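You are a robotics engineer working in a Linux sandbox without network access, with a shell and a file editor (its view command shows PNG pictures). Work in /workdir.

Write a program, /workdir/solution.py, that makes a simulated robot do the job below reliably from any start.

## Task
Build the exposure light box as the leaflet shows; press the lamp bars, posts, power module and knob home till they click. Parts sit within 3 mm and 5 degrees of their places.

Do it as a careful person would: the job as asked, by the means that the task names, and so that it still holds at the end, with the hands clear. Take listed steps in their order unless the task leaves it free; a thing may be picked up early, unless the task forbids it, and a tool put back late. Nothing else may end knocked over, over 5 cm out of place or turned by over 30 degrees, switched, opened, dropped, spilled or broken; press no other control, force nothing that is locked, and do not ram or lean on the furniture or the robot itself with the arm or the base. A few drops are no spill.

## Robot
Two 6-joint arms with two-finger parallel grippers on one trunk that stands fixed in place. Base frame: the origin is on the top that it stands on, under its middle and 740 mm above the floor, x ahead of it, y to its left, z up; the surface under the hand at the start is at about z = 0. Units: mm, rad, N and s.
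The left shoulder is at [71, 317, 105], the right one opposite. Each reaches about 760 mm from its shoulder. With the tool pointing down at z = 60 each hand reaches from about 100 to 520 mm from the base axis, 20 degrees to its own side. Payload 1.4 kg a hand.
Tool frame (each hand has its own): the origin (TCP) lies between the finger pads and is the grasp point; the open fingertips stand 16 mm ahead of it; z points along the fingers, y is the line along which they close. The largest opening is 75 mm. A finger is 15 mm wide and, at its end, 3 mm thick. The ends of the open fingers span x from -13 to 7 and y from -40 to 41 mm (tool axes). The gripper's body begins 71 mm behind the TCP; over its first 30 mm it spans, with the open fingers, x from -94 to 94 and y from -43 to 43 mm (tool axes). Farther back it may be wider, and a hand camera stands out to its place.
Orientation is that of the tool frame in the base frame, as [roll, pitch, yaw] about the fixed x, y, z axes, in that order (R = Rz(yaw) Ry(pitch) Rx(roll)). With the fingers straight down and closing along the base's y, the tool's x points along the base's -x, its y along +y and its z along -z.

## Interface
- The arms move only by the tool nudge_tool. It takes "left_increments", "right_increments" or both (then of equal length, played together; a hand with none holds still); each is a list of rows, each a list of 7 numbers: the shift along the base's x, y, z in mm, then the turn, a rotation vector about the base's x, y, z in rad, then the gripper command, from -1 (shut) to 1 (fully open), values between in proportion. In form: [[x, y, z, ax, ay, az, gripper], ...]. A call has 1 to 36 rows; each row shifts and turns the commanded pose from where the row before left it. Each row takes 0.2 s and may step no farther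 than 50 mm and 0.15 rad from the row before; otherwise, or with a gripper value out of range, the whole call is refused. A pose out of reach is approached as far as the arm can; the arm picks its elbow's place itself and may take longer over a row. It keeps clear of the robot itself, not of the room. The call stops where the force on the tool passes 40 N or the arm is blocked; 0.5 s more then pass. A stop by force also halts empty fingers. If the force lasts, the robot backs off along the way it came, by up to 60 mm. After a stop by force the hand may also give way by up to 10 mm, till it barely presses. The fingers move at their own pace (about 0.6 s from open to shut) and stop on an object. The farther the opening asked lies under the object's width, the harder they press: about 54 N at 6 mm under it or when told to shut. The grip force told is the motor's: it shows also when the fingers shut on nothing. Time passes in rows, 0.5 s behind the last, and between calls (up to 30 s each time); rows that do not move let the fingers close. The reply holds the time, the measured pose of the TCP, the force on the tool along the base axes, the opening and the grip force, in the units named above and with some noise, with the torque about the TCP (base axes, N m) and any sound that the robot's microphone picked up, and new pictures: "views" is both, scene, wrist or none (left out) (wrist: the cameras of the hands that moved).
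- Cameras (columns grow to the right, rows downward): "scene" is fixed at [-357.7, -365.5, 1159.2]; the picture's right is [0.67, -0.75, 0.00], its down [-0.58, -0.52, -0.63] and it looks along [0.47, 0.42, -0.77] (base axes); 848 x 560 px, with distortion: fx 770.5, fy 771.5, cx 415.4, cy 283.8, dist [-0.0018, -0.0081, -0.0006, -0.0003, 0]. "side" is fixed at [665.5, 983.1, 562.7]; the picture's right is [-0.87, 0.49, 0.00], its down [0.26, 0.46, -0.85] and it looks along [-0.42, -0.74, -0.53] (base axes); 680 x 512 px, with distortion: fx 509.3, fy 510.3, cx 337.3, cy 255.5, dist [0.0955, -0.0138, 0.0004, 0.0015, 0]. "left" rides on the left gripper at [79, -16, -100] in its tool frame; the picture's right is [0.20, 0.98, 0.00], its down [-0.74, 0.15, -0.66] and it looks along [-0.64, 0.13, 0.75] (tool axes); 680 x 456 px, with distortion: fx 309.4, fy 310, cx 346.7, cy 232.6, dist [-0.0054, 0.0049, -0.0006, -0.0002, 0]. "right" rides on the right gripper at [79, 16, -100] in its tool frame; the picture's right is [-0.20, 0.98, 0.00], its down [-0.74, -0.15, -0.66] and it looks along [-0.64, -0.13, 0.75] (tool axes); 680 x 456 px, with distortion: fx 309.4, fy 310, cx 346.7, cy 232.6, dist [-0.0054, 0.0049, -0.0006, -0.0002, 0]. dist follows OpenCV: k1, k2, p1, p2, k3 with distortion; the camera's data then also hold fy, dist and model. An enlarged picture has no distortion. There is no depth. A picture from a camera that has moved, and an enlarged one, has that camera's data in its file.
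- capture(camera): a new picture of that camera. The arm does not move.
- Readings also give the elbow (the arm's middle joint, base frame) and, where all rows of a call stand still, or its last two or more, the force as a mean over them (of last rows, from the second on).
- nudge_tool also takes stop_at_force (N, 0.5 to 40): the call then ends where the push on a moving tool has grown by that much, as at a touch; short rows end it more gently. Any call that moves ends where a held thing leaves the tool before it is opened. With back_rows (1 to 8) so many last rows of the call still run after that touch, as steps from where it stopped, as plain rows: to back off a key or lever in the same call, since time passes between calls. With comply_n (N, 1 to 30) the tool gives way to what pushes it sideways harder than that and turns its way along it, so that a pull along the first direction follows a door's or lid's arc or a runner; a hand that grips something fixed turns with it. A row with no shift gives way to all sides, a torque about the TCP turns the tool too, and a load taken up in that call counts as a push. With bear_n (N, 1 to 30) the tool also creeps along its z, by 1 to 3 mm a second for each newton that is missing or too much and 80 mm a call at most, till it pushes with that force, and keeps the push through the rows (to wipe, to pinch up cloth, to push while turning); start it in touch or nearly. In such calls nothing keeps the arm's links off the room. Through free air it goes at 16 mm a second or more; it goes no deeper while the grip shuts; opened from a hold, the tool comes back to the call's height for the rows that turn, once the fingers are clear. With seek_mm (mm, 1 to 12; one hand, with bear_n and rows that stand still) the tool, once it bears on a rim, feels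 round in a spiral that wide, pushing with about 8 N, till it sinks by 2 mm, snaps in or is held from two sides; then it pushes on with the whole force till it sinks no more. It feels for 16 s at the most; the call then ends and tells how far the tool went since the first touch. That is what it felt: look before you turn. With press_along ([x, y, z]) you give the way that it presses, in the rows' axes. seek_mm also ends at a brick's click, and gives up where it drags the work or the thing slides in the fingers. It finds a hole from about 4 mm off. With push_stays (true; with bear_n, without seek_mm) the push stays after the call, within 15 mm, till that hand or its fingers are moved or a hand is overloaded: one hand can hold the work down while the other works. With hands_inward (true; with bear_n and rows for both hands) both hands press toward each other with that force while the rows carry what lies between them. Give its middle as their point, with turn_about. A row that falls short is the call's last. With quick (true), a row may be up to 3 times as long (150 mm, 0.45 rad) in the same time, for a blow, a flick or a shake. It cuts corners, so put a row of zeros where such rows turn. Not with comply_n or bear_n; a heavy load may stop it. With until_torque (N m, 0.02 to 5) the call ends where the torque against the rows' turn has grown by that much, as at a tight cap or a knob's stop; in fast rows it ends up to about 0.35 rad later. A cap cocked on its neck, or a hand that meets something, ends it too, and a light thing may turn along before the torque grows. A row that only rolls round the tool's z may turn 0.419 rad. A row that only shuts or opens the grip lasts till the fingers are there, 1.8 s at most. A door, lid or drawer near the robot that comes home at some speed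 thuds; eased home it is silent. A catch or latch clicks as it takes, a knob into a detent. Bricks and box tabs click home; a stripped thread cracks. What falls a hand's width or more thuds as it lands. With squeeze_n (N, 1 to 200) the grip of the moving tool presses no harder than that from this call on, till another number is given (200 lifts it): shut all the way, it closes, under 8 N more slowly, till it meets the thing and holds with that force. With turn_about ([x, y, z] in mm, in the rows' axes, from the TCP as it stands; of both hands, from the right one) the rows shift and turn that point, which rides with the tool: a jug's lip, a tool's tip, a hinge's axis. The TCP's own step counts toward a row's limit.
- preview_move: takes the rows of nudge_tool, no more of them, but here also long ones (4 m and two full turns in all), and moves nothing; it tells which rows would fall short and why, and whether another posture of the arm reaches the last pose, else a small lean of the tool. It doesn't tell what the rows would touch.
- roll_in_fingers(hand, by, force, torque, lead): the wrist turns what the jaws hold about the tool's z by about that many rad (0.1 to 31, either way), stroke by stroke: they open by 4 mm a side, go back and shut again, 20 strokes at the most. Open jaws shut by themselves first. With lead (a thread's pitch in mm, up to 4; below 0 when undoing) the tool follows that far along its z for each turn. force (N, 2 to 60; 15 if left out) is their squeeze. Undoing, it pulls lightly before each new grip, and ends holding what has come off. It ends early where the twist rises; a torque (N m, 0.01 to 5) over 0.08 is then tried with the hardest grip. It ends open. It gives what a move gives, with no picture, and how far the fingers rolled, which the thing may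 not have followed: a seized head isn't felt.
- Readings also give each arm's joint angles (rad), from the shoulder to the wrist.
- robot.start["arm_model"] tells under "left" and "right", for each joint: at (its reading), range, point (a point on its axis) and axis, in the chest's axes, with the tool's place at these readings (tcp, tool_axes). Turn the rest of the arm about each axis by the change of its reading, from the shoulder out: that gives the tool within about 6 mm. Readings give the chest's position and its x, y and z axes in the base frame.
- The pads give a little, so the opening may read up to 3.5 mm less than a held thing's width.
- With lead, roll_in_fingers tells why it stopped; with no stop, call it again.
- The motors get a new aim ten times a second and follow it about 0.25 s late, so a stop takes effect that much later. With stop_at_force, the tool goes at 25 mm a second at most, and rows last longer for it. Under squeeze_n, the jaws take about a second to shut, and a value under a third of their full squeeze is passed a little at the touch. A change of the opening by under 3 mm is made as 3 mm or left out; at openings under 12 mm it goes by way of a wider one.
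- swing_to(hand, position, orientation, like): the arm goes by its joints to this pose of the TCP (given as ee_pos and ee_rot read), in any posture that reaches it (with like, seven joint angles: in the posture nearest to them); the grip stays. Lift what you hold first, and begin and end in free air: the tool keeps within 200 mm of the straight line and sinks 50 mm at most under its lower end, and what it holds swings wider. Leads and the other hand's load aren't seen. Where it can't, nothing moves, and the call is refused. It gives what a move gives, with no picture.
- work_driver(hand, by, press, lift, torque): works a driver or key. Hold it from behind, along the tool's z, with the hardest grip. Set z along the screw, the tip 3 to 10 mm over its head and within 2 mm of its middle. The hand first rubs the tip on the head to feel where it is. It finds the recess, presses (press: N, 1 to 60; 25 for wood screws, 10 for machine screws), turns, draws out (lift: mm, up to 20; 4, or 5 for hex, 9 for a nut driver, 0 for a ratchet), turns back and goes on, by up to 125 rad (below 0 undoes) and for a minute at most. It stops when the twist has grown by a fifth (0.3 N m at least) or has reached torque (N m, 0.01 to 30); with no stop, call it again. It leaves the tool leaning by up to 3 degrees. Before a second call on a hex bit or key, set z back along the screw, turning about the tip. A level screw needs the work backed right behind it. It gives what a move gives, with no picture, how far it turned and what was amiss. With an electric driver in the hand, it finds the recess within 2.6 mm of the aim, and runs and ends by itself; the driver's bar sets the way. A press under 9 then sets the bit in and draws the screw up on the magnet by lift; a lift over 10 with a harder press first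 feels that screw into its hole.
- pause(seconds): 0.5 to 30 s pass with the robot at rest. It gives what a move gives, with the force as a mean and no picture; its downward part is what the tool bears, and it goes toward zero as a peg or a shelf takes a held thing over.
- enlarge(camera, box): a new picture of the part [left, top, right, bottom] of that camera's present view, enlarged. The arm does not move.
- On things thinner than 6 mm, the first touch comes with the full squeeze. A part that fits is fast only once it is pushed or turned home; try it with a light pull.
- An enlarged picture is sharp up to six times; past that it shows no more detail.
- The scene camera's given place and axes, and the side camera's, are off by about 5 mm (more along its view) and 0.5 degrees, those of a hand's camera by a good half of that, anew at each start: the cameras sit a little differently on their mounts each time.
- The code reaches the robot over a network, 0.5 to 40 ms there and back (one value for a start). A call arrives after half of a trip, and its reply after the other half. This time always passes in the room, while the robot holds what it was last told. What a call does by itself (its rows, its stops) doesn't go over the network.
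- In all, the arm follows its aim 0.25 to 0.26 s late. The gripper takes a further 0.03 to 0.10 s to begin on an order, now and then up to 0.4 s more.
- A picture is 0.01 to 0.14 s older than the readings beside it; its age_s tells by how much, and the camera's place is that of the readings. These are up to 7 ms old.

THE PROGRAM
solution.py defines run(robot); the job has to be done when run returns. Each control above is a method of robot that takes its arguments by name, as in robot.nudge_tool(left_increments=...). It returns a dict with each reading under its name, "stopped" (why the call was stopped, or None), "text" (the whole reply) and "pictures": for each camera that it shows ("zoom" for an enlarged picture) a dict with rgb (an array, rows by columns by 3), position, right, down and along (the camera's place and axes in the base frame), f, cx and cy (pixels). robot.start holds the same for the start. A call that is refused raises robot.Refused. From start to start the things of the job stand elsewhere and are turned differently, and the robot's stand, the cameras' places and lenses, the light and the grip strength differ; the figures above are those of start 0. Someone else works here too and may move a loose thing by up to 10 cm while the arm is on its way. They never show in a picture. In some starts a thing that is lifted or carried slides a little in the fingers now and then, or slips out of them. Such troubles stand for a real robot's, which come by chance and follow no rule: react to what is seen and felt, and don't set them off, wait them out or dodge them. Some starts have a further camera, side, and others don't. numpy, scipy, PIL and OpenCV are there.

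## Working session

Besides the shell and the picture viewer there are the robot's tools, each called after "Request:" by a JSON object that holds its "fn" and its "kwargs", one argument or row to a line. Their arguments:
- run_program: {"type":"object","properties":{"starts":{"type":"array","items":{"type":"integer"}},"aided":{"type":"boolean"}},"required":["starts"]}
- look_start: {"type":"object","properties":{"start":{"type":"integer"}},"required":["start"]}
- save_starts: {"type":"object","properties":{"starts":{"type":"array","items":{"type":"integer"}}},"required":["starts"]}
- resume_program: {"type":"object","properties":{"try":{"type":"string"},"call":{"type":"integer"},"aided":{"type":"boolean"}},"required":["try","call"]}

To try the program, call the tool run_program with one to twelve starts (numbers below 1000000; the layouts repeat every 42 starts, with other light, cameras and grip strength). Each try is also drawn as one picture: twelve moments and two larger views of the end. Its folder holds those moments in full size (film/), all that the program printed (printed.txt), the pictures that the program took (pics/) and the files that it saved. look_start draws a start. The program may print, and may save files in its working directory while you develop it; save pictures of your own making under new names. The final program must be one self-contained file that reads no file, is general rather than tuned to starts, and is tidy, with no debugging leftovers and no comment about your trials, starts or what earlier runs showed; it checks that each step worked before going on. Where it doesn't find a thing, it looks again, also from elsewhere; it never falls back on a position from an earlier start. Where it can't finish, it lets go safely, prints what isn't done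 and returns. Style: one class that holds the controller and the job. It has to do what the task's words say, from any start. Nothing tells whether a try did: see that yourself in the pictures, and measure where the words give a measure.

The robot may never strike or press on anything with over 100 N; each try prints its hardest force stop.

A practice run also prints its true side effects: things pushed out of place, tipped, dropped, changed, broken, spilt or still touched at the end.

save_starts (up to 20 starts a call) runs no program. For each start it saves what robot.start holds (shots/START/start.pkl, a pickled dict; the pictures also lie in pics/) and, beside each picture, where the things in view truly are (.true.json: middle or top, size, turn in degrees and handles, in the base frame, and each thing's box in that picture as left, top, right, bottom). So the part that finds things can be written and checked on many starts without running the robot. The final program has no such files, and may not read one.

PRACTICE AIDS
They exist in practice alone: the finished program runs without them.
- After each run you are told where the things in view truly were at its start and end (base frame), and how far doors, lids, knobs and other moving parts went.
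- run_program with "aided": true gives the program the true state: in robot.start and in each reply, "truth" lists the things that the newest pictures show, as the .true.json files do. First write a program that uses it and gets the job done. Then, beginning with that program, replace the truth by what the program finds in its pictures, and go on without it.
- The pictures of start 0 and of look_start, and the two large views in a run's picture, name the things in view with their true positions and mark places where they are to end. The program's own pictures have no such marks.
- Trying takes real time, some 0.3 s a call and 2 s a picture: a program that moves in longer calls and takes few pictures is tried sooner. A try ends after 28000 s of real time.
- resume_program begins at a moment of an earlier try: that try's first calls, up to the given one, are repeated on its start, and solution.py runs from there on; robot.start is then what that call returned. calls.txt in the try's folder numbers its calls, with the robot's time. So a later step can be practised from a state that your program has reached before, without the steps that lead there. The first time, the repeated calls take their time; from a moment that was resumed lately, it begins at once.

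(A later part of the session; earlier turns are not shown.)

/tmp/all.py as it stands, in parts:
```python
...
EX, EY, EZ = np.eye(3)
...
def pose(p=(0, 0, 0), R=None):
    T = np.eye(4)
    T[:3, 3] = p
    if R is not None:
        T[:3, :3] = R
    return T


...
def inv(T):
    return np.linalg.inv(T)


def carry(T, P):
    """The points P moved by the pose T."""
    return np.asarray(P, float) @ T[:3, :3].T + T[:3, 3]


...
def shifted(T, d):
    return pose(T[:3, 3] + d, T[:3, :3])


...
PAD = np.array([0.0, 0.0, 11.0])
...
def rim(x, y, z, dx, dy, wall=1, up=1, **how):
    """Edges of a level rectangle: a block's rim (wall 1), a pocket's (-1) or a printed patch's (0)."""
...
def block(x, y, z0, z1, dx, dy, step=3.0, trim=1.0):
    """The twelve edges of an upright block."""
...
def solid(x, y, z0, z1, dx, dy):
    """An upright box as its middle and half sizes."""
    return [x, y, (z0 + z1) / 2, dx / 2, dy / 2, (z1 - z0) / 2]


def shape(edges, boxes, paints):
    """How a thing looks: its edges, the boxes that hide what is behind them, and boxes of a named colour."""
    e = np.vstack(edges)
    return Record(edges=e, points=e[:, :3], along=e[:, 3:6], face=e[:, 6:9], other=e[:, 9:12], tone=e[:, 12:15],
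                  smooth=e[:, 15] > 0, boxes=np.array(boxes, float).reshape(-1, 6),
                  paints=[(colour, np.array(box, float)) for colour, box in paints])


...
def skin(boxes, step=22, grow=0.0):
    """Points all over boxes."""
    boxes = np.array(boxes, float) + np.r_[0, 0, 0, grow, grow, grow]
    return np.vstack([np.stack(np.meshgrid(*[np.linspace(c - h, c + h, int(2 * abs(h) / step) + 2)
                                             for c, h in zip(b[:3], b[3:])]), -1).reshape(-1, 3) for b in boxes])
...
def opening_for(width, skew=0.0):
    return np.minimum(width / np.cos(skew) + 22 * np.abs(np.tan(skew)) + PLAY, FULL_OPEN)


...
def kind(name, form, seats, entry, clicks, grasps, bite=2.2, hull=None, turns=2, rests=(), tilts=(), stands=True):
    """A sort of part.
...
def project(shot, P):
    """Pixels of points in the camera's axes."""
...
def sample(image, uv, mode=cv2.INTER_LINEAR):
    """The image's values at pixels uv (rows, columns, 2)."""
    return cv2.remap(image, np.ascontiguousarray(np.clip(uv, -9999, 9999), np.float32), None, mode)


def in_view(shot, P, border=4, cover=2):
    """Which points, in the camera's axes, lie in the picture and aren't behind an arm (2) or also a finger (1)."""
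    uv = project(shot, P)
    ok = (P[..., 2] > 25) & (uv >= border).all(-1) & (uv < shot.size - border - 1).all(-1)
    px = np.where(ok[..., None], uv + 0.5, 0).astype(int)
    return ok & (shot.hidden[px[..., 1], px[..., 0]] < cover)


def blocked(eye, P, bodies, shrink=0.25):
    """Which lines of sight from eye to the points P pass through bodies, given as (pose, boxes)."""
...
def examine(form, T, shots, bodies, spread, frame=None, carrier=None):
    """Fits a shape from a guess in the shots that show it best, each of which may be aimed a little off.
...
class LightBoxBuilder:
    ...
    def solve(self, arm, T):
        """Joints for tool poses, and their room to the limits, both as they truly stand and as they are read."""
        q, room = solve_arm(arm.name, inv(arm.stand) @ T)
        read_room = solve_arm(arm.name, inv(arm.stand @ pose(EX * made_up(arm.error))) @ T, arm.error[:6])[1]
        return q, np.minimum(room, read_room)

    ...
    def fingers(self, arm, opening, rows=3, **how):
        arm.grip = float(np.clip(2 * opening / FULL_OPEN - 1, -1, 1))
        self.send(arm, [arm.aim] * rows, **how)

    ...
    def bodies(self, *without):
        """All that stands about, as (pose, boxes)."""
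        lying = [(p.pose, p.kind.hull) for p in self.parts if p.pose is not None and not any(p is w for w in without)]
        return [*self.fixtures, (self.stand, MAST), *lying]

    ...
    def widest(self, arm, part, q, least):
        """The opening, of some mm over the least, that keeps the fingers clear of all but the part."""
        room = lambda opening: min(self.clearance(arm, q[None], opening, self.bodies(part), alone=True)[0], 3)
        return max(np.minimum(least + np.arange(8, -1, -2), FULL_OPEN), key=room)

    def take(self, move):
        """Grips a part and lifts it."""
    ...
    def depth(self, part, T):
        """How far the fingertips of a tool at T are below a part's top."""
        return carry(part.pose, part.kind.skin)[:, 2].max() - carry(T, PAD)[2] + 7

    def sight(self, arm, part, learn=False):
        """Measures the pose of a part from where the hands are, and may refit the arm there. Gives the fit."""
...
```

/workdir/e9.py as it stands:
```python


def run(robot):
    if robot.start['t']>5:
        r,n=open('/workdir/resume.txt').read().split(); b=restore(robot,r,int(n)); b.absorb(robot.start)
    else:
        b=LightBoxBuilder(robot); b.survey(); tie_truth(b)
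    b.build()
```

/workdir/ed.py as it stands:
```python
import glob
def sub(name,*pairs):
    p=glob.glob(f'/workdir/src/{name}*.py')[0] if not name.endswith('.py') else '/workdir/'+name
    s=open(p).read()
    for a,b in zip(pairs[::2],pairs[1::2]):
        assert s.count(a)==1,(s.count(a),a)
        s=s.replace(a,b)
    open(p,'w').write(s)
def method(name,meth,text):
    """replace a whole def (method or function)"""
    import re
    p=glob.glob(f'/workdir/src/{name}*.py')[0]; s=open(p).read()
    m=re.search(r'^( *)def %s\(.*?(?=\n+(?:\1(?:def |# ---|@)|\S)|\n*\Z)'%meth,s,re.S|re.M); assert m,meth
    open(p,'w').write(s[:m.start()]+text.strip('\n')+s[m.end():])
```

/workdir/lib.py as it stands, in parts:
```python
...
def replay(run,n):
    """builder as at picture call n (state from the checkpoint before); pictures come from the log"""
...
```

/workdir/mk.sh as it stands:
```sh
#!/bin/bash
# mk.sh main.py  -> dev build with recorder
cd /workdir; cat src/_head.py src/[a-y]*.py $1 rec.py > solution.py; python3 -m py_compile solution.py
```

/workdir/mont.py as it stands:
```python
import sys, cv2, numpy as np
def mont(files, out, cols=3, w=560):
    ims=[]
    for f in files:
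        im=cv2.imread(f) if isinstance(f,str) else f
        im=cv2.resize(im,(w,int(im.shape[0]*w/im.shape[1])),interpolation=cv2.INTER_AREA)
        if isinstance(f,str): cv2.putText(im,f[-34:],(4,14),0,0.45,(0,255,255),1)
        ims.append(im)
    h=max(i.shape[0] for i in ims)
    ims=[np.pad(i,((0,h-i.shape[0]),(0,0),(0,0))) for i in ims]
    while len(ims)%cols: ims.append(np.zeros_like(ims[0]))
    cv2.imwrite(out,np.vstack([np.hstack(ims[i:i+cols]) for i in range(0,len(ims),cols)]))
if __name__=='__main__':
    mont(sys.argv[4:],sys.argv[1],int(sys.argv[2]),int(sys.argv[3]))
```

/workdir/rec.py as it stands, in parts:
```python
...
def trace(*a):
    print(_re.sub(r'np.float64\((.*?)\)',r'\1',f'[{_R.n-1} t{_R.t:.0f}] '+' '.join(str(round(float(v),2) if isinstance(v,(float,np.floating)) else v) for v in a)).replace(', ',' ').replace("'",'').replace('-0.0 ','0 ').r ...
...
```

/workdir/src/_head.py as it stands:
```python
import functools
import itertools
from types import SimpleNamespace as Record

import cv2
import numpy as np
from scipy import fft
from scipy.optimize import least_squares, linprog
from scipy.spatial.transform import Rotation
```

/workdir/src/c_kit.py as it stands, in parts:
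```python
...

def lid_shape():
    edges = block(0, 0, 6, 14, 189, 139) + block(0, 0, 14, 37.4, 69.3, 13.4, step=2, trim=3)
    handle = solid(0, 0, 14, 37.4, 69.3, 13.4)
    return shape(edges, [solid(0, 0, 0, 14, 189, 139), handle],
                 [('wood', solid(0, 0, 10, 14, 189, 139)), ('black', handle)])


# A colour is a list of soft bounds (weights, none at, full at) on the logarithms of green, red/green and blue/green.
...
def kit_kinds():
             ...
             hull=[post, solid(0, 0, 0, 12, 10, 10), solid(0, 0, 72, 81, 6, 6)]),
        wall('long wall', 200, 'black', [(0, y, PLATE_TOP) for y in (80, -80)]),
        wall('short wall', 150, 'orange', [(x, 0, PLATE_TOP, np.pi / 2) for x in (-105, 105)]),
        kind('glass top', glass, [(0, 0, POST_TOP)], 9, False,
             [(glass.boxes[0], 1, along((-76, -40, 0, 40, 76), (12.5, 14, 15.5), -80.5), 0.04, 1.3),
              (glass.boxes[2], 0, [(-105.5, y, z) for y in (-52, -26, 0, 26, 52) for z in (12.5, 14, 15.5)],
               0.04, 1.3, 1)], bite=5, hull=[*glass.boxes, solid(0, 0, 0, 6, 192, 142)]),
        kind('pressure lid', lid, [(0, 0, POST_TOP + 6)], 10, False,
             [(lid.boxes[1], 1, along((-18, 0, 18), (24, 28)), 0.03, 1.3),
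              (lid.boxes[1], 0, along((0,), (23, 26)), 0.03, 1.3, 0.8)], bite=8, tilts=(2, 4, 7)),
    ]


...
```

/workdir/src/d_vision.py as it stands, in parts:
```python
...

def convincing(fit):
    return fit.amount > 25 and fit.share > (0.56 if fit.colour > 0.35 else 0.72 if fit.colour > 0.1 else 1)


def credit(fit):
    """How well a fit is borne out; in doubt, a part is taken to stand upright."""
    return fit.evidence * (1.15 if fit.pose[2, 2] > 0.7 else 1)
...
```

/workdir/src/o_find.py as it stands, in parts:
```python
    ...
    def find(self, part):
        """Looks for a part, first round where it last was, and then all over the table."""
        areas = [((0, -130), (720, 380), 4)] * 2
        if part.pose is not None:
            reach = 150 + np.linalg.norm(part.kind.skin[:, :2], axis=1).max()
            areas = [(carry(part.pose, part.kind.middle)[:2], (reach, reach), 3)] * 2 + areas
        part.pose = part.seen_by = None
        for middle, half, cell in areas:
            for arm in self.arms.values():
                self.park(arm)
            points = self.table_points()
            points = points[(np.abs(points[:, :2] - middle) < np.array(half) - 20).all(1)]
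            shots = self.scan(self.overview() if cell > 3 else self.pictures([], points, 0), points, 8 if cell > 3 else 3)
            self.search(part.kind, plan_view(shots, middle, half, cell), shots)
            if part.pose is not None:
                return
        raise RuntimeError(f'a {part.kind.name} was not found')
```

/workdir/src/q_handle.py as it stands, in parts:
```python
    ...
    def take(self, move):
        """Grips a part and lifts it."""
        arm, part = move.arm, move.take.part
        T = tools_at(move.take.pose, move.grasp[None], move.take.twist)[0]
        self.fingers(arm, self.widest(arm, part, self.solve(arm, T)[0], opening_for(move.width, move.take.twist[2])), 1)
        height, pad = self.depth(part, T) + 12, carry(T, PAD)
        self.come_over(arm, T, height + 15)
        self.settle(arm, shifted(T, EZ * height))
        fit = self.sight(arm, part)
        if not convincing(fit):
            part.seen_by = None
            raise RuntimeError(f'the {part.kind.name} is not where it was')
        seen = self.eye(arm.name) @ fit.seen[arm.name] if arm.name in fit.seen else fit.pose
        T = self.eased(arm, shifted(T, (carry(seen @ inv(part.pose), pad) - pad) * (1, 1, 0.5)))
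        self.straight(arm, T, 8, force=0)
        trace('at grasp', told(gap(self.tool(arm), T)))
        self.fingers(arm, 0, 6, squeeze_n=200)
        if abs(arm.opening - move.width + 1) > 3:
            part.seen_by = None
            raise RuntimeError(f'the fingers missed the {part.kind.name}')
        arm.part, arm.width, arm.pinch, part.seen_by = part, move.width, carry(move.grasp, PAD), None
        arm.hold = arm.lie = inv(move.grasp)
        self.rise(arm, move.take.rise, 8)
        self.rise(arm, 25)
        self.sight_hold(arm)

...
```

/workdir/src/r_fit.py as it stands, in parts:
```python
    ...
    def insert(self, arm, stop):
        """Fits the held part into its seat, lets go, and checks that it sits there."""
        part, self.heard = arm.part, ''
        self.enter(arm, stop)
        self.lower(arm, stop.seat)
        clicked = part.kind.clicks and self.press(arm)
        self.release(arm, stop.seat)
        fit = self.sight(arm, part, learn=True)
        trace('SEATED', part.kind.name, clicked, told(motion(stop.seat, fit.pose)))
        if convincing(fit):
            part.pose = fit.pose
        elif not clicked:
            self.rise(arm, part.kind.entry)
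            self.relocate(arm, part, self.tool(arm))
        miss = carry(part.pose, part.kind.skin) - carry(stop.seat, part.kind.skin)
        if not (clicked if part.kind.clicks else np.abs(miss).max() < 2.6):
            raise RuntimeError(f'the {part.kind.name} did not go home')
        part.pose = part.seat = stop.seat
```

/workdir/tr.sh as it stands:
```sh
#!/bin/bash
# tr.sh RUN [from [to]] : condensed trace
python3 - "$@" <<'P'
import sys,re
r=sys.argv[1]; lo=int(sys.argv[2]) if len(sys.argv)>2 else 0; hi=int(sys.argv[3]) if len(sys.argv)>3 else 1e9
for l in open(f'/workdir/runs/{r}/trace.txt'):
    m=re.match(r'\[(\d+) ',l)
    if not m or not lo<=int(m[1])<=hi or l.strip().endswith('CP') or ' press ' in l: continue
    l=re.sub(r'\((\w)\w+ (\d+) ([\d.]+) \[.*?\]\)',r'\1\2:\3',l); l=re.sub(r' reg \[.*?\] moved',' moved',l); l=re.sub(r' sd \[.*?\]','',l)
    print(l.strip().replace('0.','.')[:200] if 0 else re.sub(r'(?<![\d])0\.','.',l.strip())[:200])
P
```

View /workdir/m1.png

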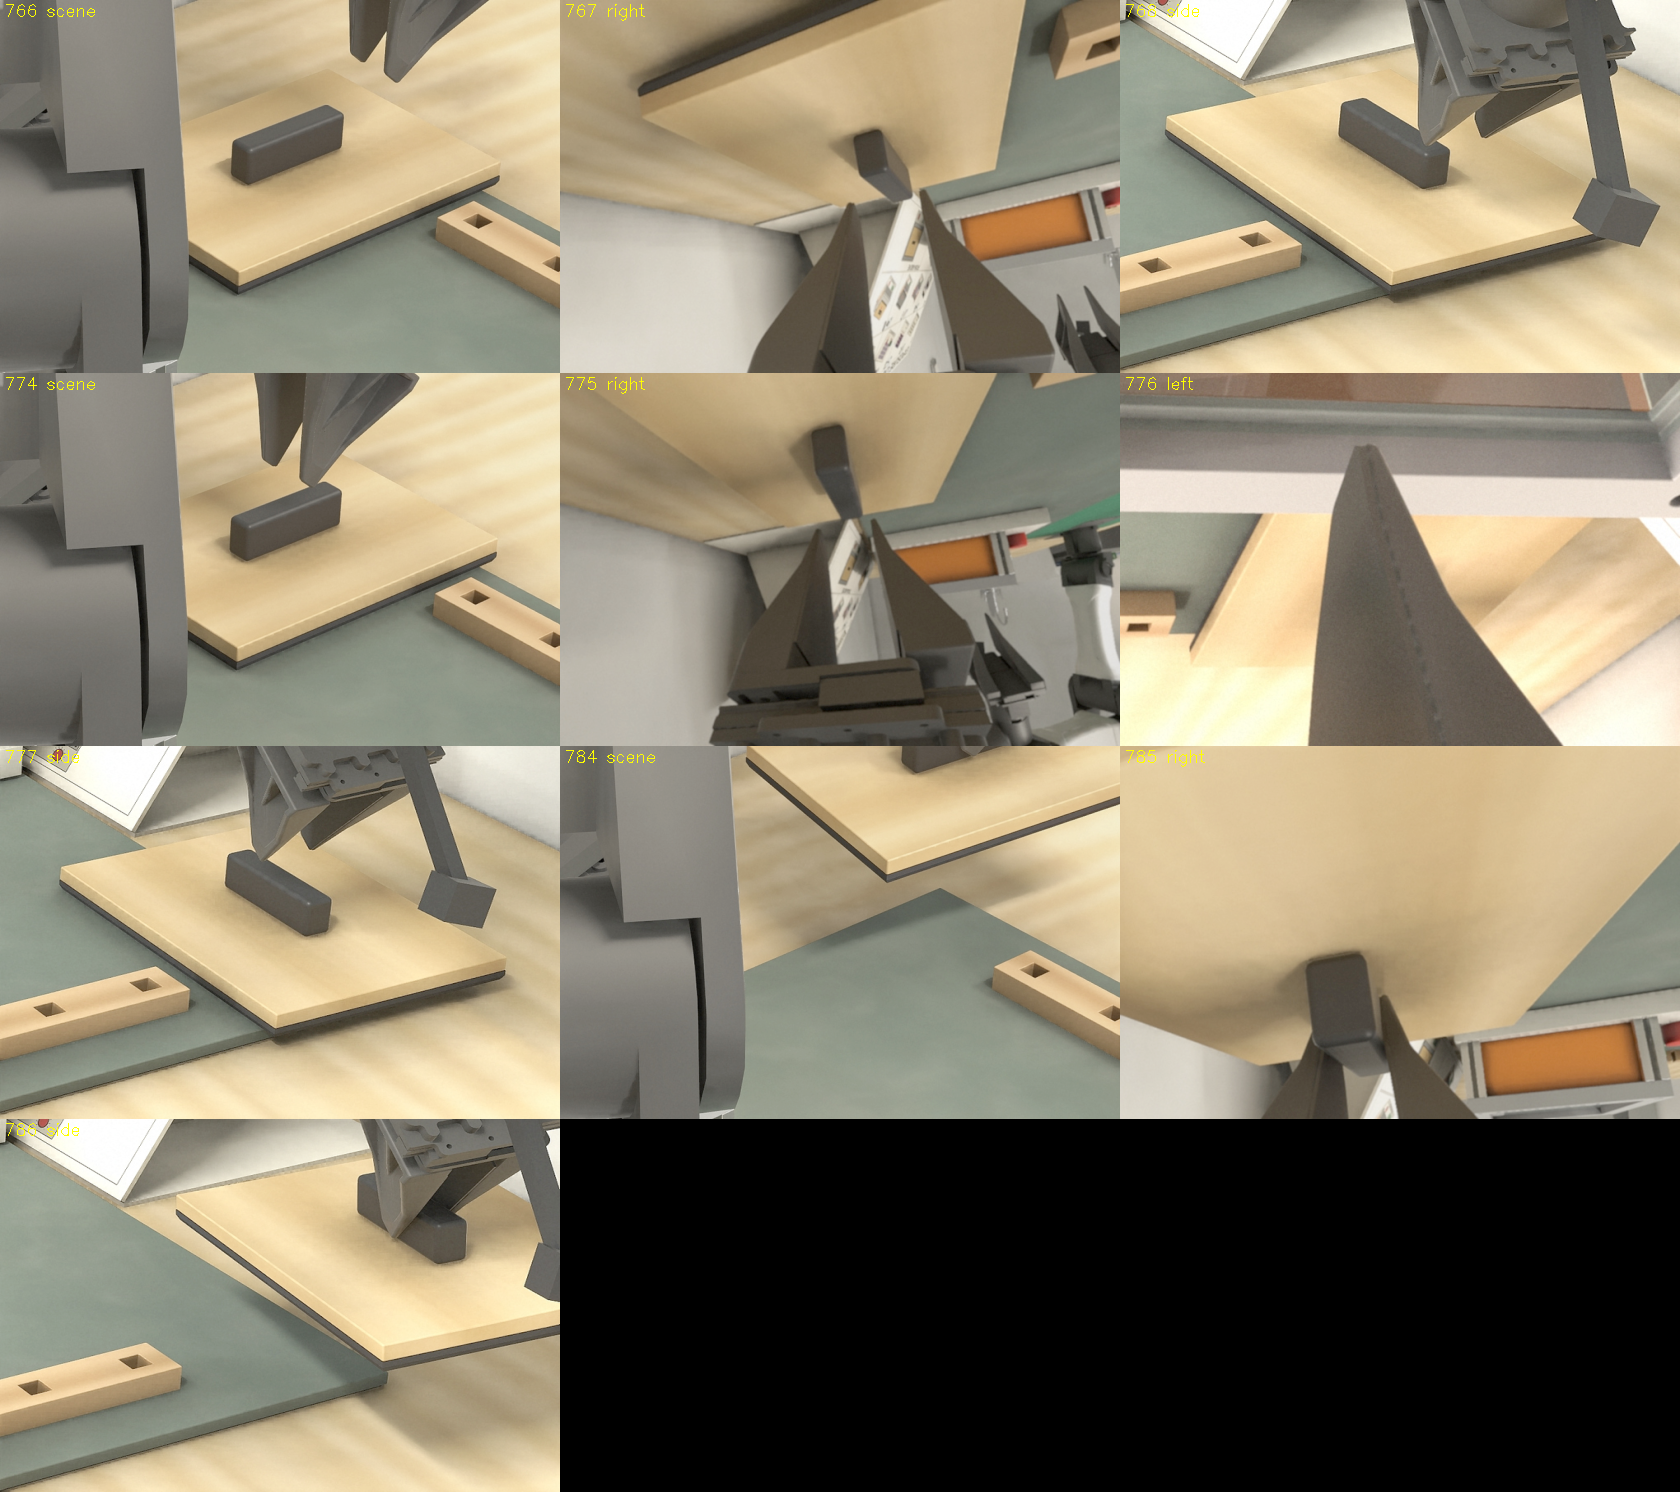

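```bash
cd /workdir && cat > t42.py <<'E'
import lib
from lib import *
lib.trace=lambda *a:0
sets=[]
for n in (766,774):
    b=replay('020_start5',n); p=b.parts[-1]; f=b.sight(b.arms['right'],p); sets.append((b,p,f,b.shots))
def form(z0=8,z1=16,zf=3,hx=70,hy=14.5,hz=37.4,foam=True):
    edges = block(0, 0, z0, z1, 189, 139) + block(0, 0, z1, hz, hx, hy, step=2, trim=3)+rim(0,0,zf,189,139,up=-1)*foam
    return shape(edges, [solid(0, 0, zf, z1, 189, 139), solid(0,0,z1,hz,hx,hy)],[])
def score(**k):
    F=form(**k); r=[examine(F,shifted(f.pose,-EZ*2),s,b.bodies(p),(.5,.5,1,.01,.01,.01)) for b,p,f,s in sets]
    return np.round([[g.share,g.pose[2,3]] for g in r],2).ravel().tolist()
for k,vs in dict(z0=(7,8,9),zf=(1,2,3,4),hx=(69,71,72),hy=(13.5,15.5),hz=(36.5,38.4,39.4)).items():
    print(k,[(v,score(**{k:v})) for v in vs])
# black wall colours
for n in (545,573,604,605):
    b=replay('020_start5',n); arm=b.arms['left']; p=arm.part; 
    if n!=573: p.pose=p.kind.seats[n>550]; arm.part=None
    f=b.sight(arm,p)
    for s in b.shots:
        P=skin([p.kind.hull[0]*(1,1,1,.8,.6,.6)],20); C=inv(s.pose)@f.pose
        P=P[in_view(s,carry(C,P),cover=1)&~blocked(s.pose[:3,3],carry(f.pose,P),b.bodies(p))]
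        if len(P):
            t=np.log(sample(s.image,project(s,carry(C,P))[None])[0]/s.white+.03)@np.float32([[0, 1, 0], [1, -1, -1], [0, 0, 1]]); print(n,s.name,np.percentile(t,(15,85),axis=0).T.ravel())
E
python3 t42.py
```

```text
z0 [(7, [0.71, 9.5, 0.75, 9.02]), (8, [0.83, 9.21, 0.85, 8.74]), (9, [0.71, 9.2, 0.75, 8.76])]
zf [(1, [0.78, 9.19, 0.81, 8.72]), (2, [0.73, 9.2, 0.77, 8.73]), (3, [0.83, 9.21, 0.85, 8.74]), (4, [0.82, 9.18, 0.84, 8.72])]
hx [(69, [0.84, 9.21, 0.84, 8.82]), (71, [0.83, 9.25, 0.85, 8.71]), (72, [0.82, 9.24, 0.84, 8.64])]
hy [(13.5, [0.82, 9.21, 0.82, 8.95]), (15.5, [0.85, 9.2, 0.86, 8.74])]
hz [(36.5, [0.82, 9.21, 0.82, 8.75]), (38.4, [0.83, 9.18, 0.84, 8.78]), (39.4, [0.81, 9.22, 0.83, 8.69])]
545 right [-1.25 -1.   -0.02  0.    0.06  0.16]
545 left [-0.78 -0.46  0.01  0.04  0.01  0.05]
545 side [-1.27 -1.08 -0.03  0.01  0.07  0.21]
573 scene [-1.17 -1.14 -0.1  -0.07  0.04  0.05]
573 right [-1.19 -1.08 -0.12 -0.05  0.03  0.06]
573 left [-0.97 -0.53 -0.    0.07 -0.01  0.02]
573 side [-0.95 -0.88  0.01  0.05 -0.04  0.01]
604 scene [-1.34 -1.19 -0.09 -0.04  0.01  0.04]
604 right [-0.85 -0.63 -0.05  0.    0.02  0.05]
604 left [-0.17  0.01  0.01  0.04  0.    0.02]
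604 side [-0.87 -0.6  -0.11 -0.02 -0.    0.04]
605 scene [-1.34 -1.19 -0.09 -0.04  0.01  0.04]
605 right [-0.85 -0.63 -0.05  0.    0.02  0.05]
605 left [-0.17  0.01  0.01  0.04  0.    0.02]
605 side [-0.87 -0.6  -0.11 -0.02 -0.    0.04]
```

```bash
cd /workdir && python3 - <<'E'
from ed import *
method('c_kit','lid_shape','''
def lid_shape():
    edges = block(0, 0, 8, 16, 189, 139) + block(0, 0, 16, 38, 70.5, 15.6, step=2, trim=3)
    handle = solid(0, 0, 16, 38, 70.5, 15.6)
    return shape(edges, [solid(0, 0, 0, 16, 189, 139), handle],
                 [('wood', solid(0, 0, 12, 16, 189, 139)), ('black', handle)])
''')
sub('c_kit',"along((-18, 0, 18), (24, 28))","along((-18, 0, 18), (25, 28))","along((0,), (23, 26)), 0.03, 1.3, 0.8)], bite=8","along((0,), (24, 27)), 0.03, 1.3, 0.8)], bite=5")
method('d_vision','convincing','''
def convincing(fit):
    """Whether a fit is believed. Gloss can hide a part's colour, so many good edges make up for that."""
    enough = 0.56 if fit.colour > 0.35 else 0.7 if fit.colour > 0.1 or fit.amount > 250 else 1
    return fit.amount > 25 and fit.share > enough
''')
sub('q_handle',"""        self.fingers(arm, self.widest(arm, part, self.solve(arm, T)[0], opening_for(move.width, move.take.twist[2])), 1)
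""","""        opening = self.widest(arm, part, self.solve(arm, T)[0], opening_for(move.width, move.take.twist[2]))
        self.fingers(arm, opening, 1)
""","""        height, pad = self.depth(part, T) + 12, carry(T, PAD)
""","""        height, pad, part.seen_by = self.depth(part, T) + 12, carry(T, PAD), None
""","""            part.seen_by = None
            raise RuntimeError(f'the {part.kind.name} is not where""","""            raise RuntimeError(f'the {part.kind.name} is not where""",
"""            part.seen_by = None
            raise RuntimeError(f'the fingers missed""","""            self.fingers(arm, opening, 4)
            raise RuntimeError(f'the fingers missed""",
"arm.part, arm.width, arm.pinch, part.seen_by = part, move.width, carry(move.grasp, PAD), None","arm.part, arm.width, arm.pinch = part, move.width, carry(move.grasp, PAD)")
E
python3 mock.py 1 MISHAP | tail -3; ./mk.sh e9.py
```

```text
1 ok 432 calls 770 s; cpu 23 9 detours
```

Request:
{"fn": "run_program", "kwargs": {
  "starts": [0,1,2,14],
  "aided": true
}}

```text
start 0: the program crashed; ended at 515 s after 360 calls; force stops 0; side effects: uv lamp0 is still touched; picture: runs/021_start0/film.png
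truly, at the start (base frame, mm): short wall middle [350.0, 527.0, 41.0], turned -103.0 degrees; short wall middle [383.0, 519.0, 41.0], turned -103.0 degrees; long wall middle [416.0, 512.0, 41.0], turned -103.0 degrees; long wall middle [449.0, 504.0, 41.0], turned -103.0 degrees; glass top middle [564.0, 477.0, 17.0], turned -103.0 degrees; pressure lid middle [458.0, -57.0, 28.0], turned -103.0 degrees; lamp bar middle [132.0, -9.0, 8.0], turned 121.0 degrees; lamp bar middle [273.0, -10.0, 17.0], turned -103.0 degrees; lamp bar middle [316.0, -19.0, 17.0], turned -103.0 degrees; lamp bar middle [273.0, -234.0, 13.0], turned 9.0 degrees; corner post middle [229.0, -148.0, 52.0], turned -103.0 degrees; corner post middle [283.0, -161.0, 52.0], turned -103.0 degrees; corner post middle [336.0, -173.0, 52.0], turned -103.0 degrees; corner post middle [390.0, -185.0, 52.0], turned -103.0 degrees; power module middle [313.0, 294.0, 21.0], turned -103.0 degrees; timer knob middle [153.0, 132.0, 10.0], turned 31.0 degrees
truly, at the end (base frame, mm): short wall middle [350.0, 527.0, 41.0], turned -103.0 degrees; short wall middle [383.0, 519.0, 41.0], turned -103.0 degrees; long wall middle [416.0, 512.0, 41.0], turned -103.0 degrees; long wall middle [449.0, 504.0, 41.0], turned -103.0 degrees; glass top middle [564.0, 477.0, 17.0], turned -103.0 degrees; pressure lid middle [458.0, -57.0, 28.0], turned -103.0 degrees; lamp bar middle [543.0, 184.0, 48.0], turned 77.0 degrees; lamp bar middle [273.0, -10.0, 17.0], turned -103.0 degrees; lamp bar middle [316.0, -19.0, 17.0], turned -103.0 degrees; lamp bar middle [273.0, -234.0, 13.0], turned 9.0 degrees; corner post middle [229.0, -148.0, 52.0], turned -103.0 degrees; corner post middle [283.0, -161.0, 52.0], turned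 -103.0 degrees; corner post middle [336.0, -173.0, 52.0], turned -103.0 degrees; corner post middle [390.0, -185.0, 52.0], turned -103.0 degrees; power module middle [313.0, 294.0, 21.0], turned -103.0 degrees; timer knob middle [153.0, 132.0, 10.0], turned 31.0 degrees
Trying again: a pose is out of reach of the left arm
Trying again: the lamp bar does not go into its seat
Trying again: the lamp bar does not go into its seat
Trying again: the lamp bar does not go into its seat
Traceback (most recent call last):
  File "solution.py", line 1853, in run
    _R=_Rec(robot); _run(_R)
                    ~~~~^^^^
  File "solution.py", line 1827, in run
    b.build()
    ~~~~~~~^^
  File "solution.py", line 1817, in build
    self.fill(sort, seat)
    ~~~~~~~~~^^^^^^^^^^^^
  File "solution.py", line 1811, in fill
    raise RuntimeError(f'a {sort.name} could not be fitted')
RuntimeError: a lamp bar could not be fitted

start 1: the program ran to its end; ended at 1205 s after 930 calls; force stops 0; side effects: none; picture: runs/021_start1/film.png
truly, at the start (base frame, mm): short wall middle [320.0, 577.0, 41.0], turned -102.0 degrees; short wall middle [353.0, 570.0, 41.0], turned -102.0 degrees; long wall middle [386.0, 563.0, 41.0], turned -102.0 degrees; long wall middle [419.0, 557.0, 41.0], turned -102.0 degrees; glass top middle [583.0, 587.0, 17.0], turned 174.0 degrees; pressure lid middle [441.0, -5.0, 28.0], turned -102.0 degrees; lamp bar middle [145.0, -52.0, 13.0], turned -81.0 degrees; lamp bar middle [255.0, 39.0, 17.0], turned -102.0 degrees; lamp bar middle [330.0, -161.0, 17.0], turned -9.0 degrees; lamp bar middle [341.0, 21.0, 17.0], turned -102.0 degrees; corner post middle [214.0, -100.0, 52.0], turned -102.0 degrees; corner post middle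 [268.0, -112.0, 52.0], turned -102.0 degrees; corner post middle [322.0, -123.0, 52.0], turned -102.0 degrees; corner post middle [376.0, -134.0, 52.0], turned -102.0 degrees; power module middle [288.0, 344.0, 21.0], turned -102.0 degrees; timer knob middle [283.0, 465.0, 19.0], turned 56.0 degrees
truly, at the end (base frame, mm): short wall middle [489.0, 354.0, 63.0], turned 168.0 degrees; short wall middle [447.0, 148.0, 63.0], turned 168.0 degrees; long wall middle [547.0, 234.0, 63.0], turned -102.0 degrees; long wall middle [389.0, 267.0, 63.0], turned -102.0 degrees; glass top middle [467.0, 250.0, 101.0], turned 78.0 degrees; pressure lid middle [466.0, 252.0, 118.0], turned -102.0 degrees; lamp bar middle [486.0, 247.0, 36.0], turned -102.0 degrees; lamp bar middle [450.0, 254.0, 36.0], turned -102.0 degrees; lamp bar middle [415.0, 261.0, 36.0], turned 78.0 degrees; lamp bar middle [521.0, 239.0, 36.0], turned -101.0 degrees; corner post middle [568.0, 337.0, 62.0], turned -12.0 degrees; corner post middle [525.0, 131.0, 62.0], turned -12.0 degrees; corner post middle [411.0, 369.0, 62.0], turned -13.0 degrees; corner post middle [368.0, 164.0, 62.0], turned -12.0 degrees; power module middle [362.0, 329.0, 38.0], turned -102.0 degrees; timer knob middle [336.0, 206.0, 44.0], turned -22.0 degrees
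Trying again: the lamp bar is not where it was
Trying again: the left arm was stopped: row 25 (row 25: joint 4 at its end (1 is at the shoulder); short by 13.0 mm and 0.035 rad)
Trying again: the corner post is not made out in the fingers
Trying again: the corner post is not made out in the fingers
Trying again: the left arm was stopped: row 15 (row 15: joint 4 at its end (1 is at the shoulder); short by 12.0 mm and 0.0 rad)

start 2: the program crashed; ended at 435 s after 287 calls; force stops 0; side effects: none; picture: runs/021_start2/film.png
truly, at the start (base frame, mm): short wall middle [225.0, 90.0, 41.0], turned -83.0 degrees; short wall middle [259.0, 94.0, 41.0], turned -83.0 degrees; long wall middle [293.0, 99.0, 41.0], turned -83.0 degrees; long wall middle [326.0, 103.0, 41.0], turned -83.0 degrees; glass top middle [443.0, 118.0, 17.0], turned -83.0 degrees; pressure lid middle [530.0, -420.0, 28.0], turned -83.0 degrees; lamp bar middle [520.0, -641.0, 8.0], turned 21.0 degrees; lamp bar middle [265.0, -471.0, 16.0], turned 16.0 degrees; lamp bar middle [384.0, -434.0, 17.0], turned -83.0 degrees; lamp bar middle [427.0, -428.0, 17.0], turned -83.0 degrees; corner post middle [347.0, -585.0, 52.0], turned -83.0 degrees; corner post middle [402.0, -578.0, 52.0], turned -83.0 degrees; corner post middle [456.0, -571.0, 52.0], turned -83.0 degrees; corner post middle [511.0, -564.0, 52.0], turned -83.0 degrees; power module middle [69.0, -103.0, 12.0], turned 38.0 degrees; timer knob middle [175.0, 13.0, 10.0], turned -153.0 degrees
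truly, at the end (base frame, mm): short wall middle [225.0, 90.0, 41.0], turned -83.0 degrees; short wall middle [259.0, 94.0, 41.0], turned -83.0 degrees; long wall middle [293.0, 99.0, 41.0], turned -83.0 degrees; long wall middle [326.0, 103.0, 41.0], turned -83.0 degrees; glass top middle [443.0, 118.0, 17.0], turned -83.0 degrees; pressure lid middle [530.0, -420.0, 28.0], turned -83.0 degrees; lamp bar middle [520.0, -641.0, 8.0], turned 21.0 degrees; lamp bar middle [526.0, -163.0, 36.0], turned -83.0 degrees; lamp bar middle [490.0, -168.0, 36.0], turned -83.0 degrees; lamp bar middle [455.0, -173.0, 36.0], turned -83.0 degrees; corner post middle [347.0, -585.0, 52.0], turned -83.0 degrees; corner post middle [402.0, -578.0, 52.0], turned -83.0 degrees; corner post middle [456.0, -571.0, 52.0], turned -83.0 degrees; corner post middle [511.0, -564.0, 52.0], turned -83.0 degrees; power module middle [69.0, -103.0, 12.0], turned 38.0 degrees; timer knob middle [175.0, 13.0, 10.0], turned -153.0 degrees
Trying again: no arm can bring a lamp bar to its place
Trying again: no arm can bring a lamp bar to its place
Trying again: no arm can bring a lamp bar to its place
Trying again: no arm can bring a lamp bar to its place
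Traceback (most recent call last):
  File "solution.py", line 1853, in run
    _R=_Rec(robot); _run(_R)
                    ~~~~^^^^
  File "solution.py", line 1827, in run
    b.build()
    ~~~~~~~^^
  File "solution.py", line 1817, in build
    self.fill(sort, seat)
    ~~~~~~~~~^^^^^^^^^^^^
  File "solution.py", line 1811, in fill
    raise RuntimeError(f'a {sort.name} could not be fitted')
RuntimeError: a lamp bar could not be fitted

start 14: the program ran to its end; ended at 1209 s after 965 calls; force stops 0; side effects: none; picture: runs/021_start14/film.png
truly, at the start (base frame, mm): short wall middle [260.0, 455.0, 41.0], turned -93.0 degrees; short wall middle [294.0, 453.0, 41.0], turned -93.0 degrees; long wall middle [328.0, 451.0, 41.0], turned -93.0 degrees; long wall middle [362.0, 449.0, 41.0], turned -93.0 degrees; glass top middle [480.0, 442.0, 17.0], turned -93.0 degrees; pressure lid middle [464.0, -103.0, 28.0], turned -93.0 degrees; lamp bar middle [297.0, -368.0, 8.0], turned 133.0 degrees; lamp bar middle [273.0, -86.0, 17.0], turned -93.0 degrees; lamp bar middle [317.0, -89.0, 17.0], turned -93.0 degrees; lamp bar middle [119.0, -79.0, 8.0], turned -62.0 degrees; corner post middle [253.0, -230.0, 52.0], turned -93.0 degrees; corner post middle [308.0, -234.0, 52.0], turned -93.0 degrees; corner post middle [363.0, -237.0, 52.0], turned -93.0 degrees; corner post middle [418.0, -240.0, 52.0], turned -93.0 degrees; power module middle [263.0, 220.0, 21.0], turned -93.0 degrees; timer knob middle [196.0, 21.0, 15.0], turned 100.0 degrees
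truly, at the end (base frame, mm): short wall middle [461.0, 259.0, 63.0], turned 177.0 degrees; short wall middle [448.0, 49.0, 63.0], turned 177.0 degrees; long wall middle [375.0, 159.0, 63.0], turned 87.0 degrees; long wall middle [534.0, 148.0, 63.0], turned 87.0 degrees; glass top middle [455.0, 153.0, 101.0], turned -94.0 degrees; pressure lid middle [455.0, 153.0, 118.0], turned -93.0 degrees; lamp bar middle [400.0, 156.0, 36.0], turned -93.0 degrees; lamp bar middle [472.0, 152.0, 36.0], turned -94.0 degrees; lamp bar middle [436.0, 154.0, 36.0], turned -94.0 degrees; lamp bar middle [508.0, 150.0, 36.0], turned 87.0 degrees; corner post middle [540.0, 253.0, 62.0], turned -4.0 degrees; corner post middle [528.0, 44.0, 62.0], turned -4.0 degrees; corner post middle [381.0, 263.0, 62.0], turned -3.0 degrees; corner post middle [368.0, 53.0, 62.0], turned -3.0 degrees; power module middle [338.0, 215.0, 38.0], turned -93.0 degrees; timer knob middle [330.0, 91.0, 44.0], turned 34.0 degrees
Trying again: the left arm was stopped: row 17 (row 17: the arm would meet the robot's body; short by 15.0 mm and 0.017 rad)
```

```bash
cd /workdir; ls -l --time-style=full-iso runs/021*/log.pkl runs/021*/film.png | cut -c30-; ./tr.sh 021_start0 40 125 | grep -v "found\|scan\|rack"; for s in 1 14; do ./tr.sh 021_start$s | grep -c " land"; done; ./tr.sh 021_start1 | grep -B3 -A2 MISHAP
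```

```text
1133 1970-01-01 00:00:00.000000000 +0000 runs/021_start0/film.png
5750 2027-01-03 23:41:44.742238415 +0000 runs/021_start0/log.pkl
1777 1970-01-01 00:00:00.000000000 +0000 runs/021_start1/film.png
8864 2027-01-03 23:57:50.899153999 +0000 runs/021_start1/log.pkl
4041 1970-01-01 00:00:00.000000000 +0000 runs/021_start14/film.png
1895 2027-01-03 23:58:35.783155639 +0000 runs/021_start14/log.pkl
2456 1970-01-01 00:00:00.000000000 +0000 runs/021_start2/film.png
0025 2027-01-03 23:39:30.811113791 +0000 runs/021_start2/log.pkl
[58 t117] plan lamp bar 5.13 [(left [282.0 -304.0 -.0] 0 7.7 [0 0 0]) (left [.0 54.0 34.0] 4 1.9 2.2)]
[58 t117] travel: no clear way for the left arm
[63 t144] inspect lamp bar [227 148 153 145] .9 .86 [s218:.9 s194:.94 l222:.87] moved [.2 -.3 0 -.6 -.5 -.0] true ([1.1 -.4 -.1] -.1 0)
[63 t144] plan lamp bar 5.13 [(left [282.0 -304.0 -.0] 0 7.7 [0 0 0]) (left [.0 54.0 34.0] 4 1.9 2.2)]
[71 t151] sight .84 .86 [l246:.82 s211:.92 s123:.76] moved [-.2 .1 0 .3 .3 .0] true ([.9 -.3 -.1] -.1 0)
[72 t153] at grasp [.4 -1.2 .7 .2 0 -.2]
[79 t159] hold 14.9 [.86] .86 [s182:.81 l144:.96 s115:.81] moved [-.9 -.5 0 1.8 1.6 .3] true ([1.0 -.2 .9] .1 0)
[79 t159] plan lamp bar 2.92 [(left [.0 54.0 33.0] 4 1.8 1.4)]
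[86 t172] hold 14.9 [.86] .9 [r162:.91 s174:.78 l171:.91 s115:.84] moved [.2 -.9 -.5 1.7 0 -.5] true ([.2 .6 -.0] .2 5)
[93 t176] hold 14.9 [.85 .85 .85] .91 [r163:.94 l172:.95 s174:.66 s113:.85] moved [.4 .1 -.2 .4 .1 -.1] true ([.6 .8 .4] 0 4)
[95 t181] land 0 [-.7 -.2 -1.8 .1 0 .1] 1.74 [.6 .  2.3]
[95 t181] MISHAP a pose is out of reach of the left arm
[98 t185] plan lamp bar 3.9 [(left [.0 54.0 34.0] 4 2.5 2.2)]
[105 t189] hold 14.9 [.88] .91 [r155:.93 l170:.85 s173:.9 s114:.86] moved [-1.5 0 .3 .1 .1 .1] true ([.1 .3 .4] .1 6)
[112 t194] hold 14.9 [.86] .91 [r162:.92 s174:.71 l171:.95 s113:.85] moved [1.2 0 -.4 -.1 -.1 -.1] true ([-.2 .5 .2] -.1 4)
[114 t198] land 0 [.3 .7 -.5 .4 .1 -.2] .39 [ 1.4  .4 -.1]
[117 t203] land 1 [-.1 .2 -.5 .7 -.1 .2] .24 [ 1.3 -.6  3. ]
[120 t208] land 2 [.0 -.3 -.4 .7 -.2 -.0] .07 [ 2.4 -.3  .5]
[123 t213] land 3 [-.2 -1.1 -.6 .3 0 .1] .47 [1.5 .2 1.1]
21
20
[63 t168] inspect lamp bar [169 103 103 98] .94 .93 [s259:.93 l186:.97] moved [0 -.1 .3 .5 .1 .0] true ([-.1 -.1 .5] .3 0)
[63 t168] plan lamp bar 3.36 [(left [250.0 -165.0 9.0] 10 8.2 [0 0 0]) (left [.0 54.0 33.0] 10 3.2 .0)]
[70 t175] sight .12 .06 [l150:.14 s40:.06] moved [-.5 -3.3 -.4 .1 .1 -1.3] true ([-47.9 -45.8 .1] -1.0 0)
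[70 t175] MISHAP the lamp bar is not where it was
[73 t179] plan lamp bar 3.56 [(left [250.0 -165.0 9.0] 10 8.2 [0 0 0]) (left [.0 54.0 33.0] 10 3.2 .0)]
[76 t181] inspect lamp bar [-4 -4 -3 -3] .13 .11 [l181:.14 s47:.12] moved [.7 -4.9 7.9 -92.7 -1.6 .9] true ([-47.0 -39.1 .3] 1.8 0)
--
[144 t273] hold 15.2 [.96] .84 [l169:.97 s36:.91] moved [.6 -1.1 .4 -.4 -.4 -.3] true ([.1 .7 1.3] .3 9)
[144 t273] plan lamp bar 1.14 [(left [.0 18.0 33.0] 1 2.0 .0)]
[145 t280] travel: the left arm was stopped: row 25 (row 25: joint 4 at its end (1 is at the shoulder); short by 13.0 mm and .035 rad)
[145 t280] MISHAP the left arm was stopped: row 25 (row 25: joint 4 at its end (1 is at the shoulder); short by 13.0 mm and .035 rad)
[147 t282] plan lamp bar 1.25 [(left [.0 18.0 33.0] 1 2.0 .0)]
[153 t290] hold 15.2 [.79 .79 .79] .79 [l166:.93 r149:.65 s86:.76] moved [-.3 1.2 .4 .3 .1 .3] true ([.2 .5 .5] -.4 1)
--
[476 t694] hold 19.1 [.81 .81 .81] .99 [l158:.82 s0:0] moved [-.9 .6 1.1 -.6 .7 .1] true ([.3 1.6 1.2] .2 0)
[476 t694] plan corner post .32 [(left [-105.0 -80.0 33.0] 31 19.6 .0)]
[482 t706] hold 19.1 [.67 .67 .67] .25 [l163:.76 r100:.54] moved [.5 -1.2 1.0 .2 -.1 .3] true ([.2 -.5 .7] .8 1)
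[482 t706] MISHAP the corner post is not made out in the fingers
[485 t711] plan corner post .59 [(left [-105.0 -80.0 33.0] 31 19.6 .0)]
[491 t715] hold 19.1 [.68 .68 .68] .34 [l176:.75 r93:.55] moved [.8 -1.2 .2 -.3 0 .1] true ([.3 .1 .1] .3 0)
[491 t715] MISHAP the corner post is not made out in the fingers
[494 t720] plan corner post .49 [(left [-105.0 -80.0 33.0] 31 14.6 .0)]
[500 t727] hold 19.1 [.78 .78 .78] .67 [l169:.8 r132:.75] moved [-.4 -.3 -.2 .1 1.2 .2] true ([.1 0 -.8] .8 2)
--
[581 t830] hold 3.3 [.89] .84 [l92:.86 r57:.95] moved [-.2 -.5 -1.8 .2 .3 -.1] true ([.2 -.8 .4] .4 0)
[581 t830] plan long wall 7.3 [(left [.0 80.0 93.0] 32 21.9 6.2)]
[582 t834] travel: the left arm was stopped: row 15 (row 15: joint 4 at its end (1 is at the shoulder); short by 12.0 mm and 0 rad)
[582 t834] MISHAP the left arm was stopped: row 15 (row 15: joint 4 at its end (1 is at the shoulder); short by 12.0 mm and 0 rad)
[586 t840] plan long wall 7.39 [(left [.0 80.0 93.0] 32 21.9 6.2)]
[592 t844] hold 3.3 [.89] .5 [r186:.89 l98:.83 s104:.94] moved [0 2.2 -1.9 -.4 -.6 -.2] true ([.3 .1 -.0] .1 15)
```

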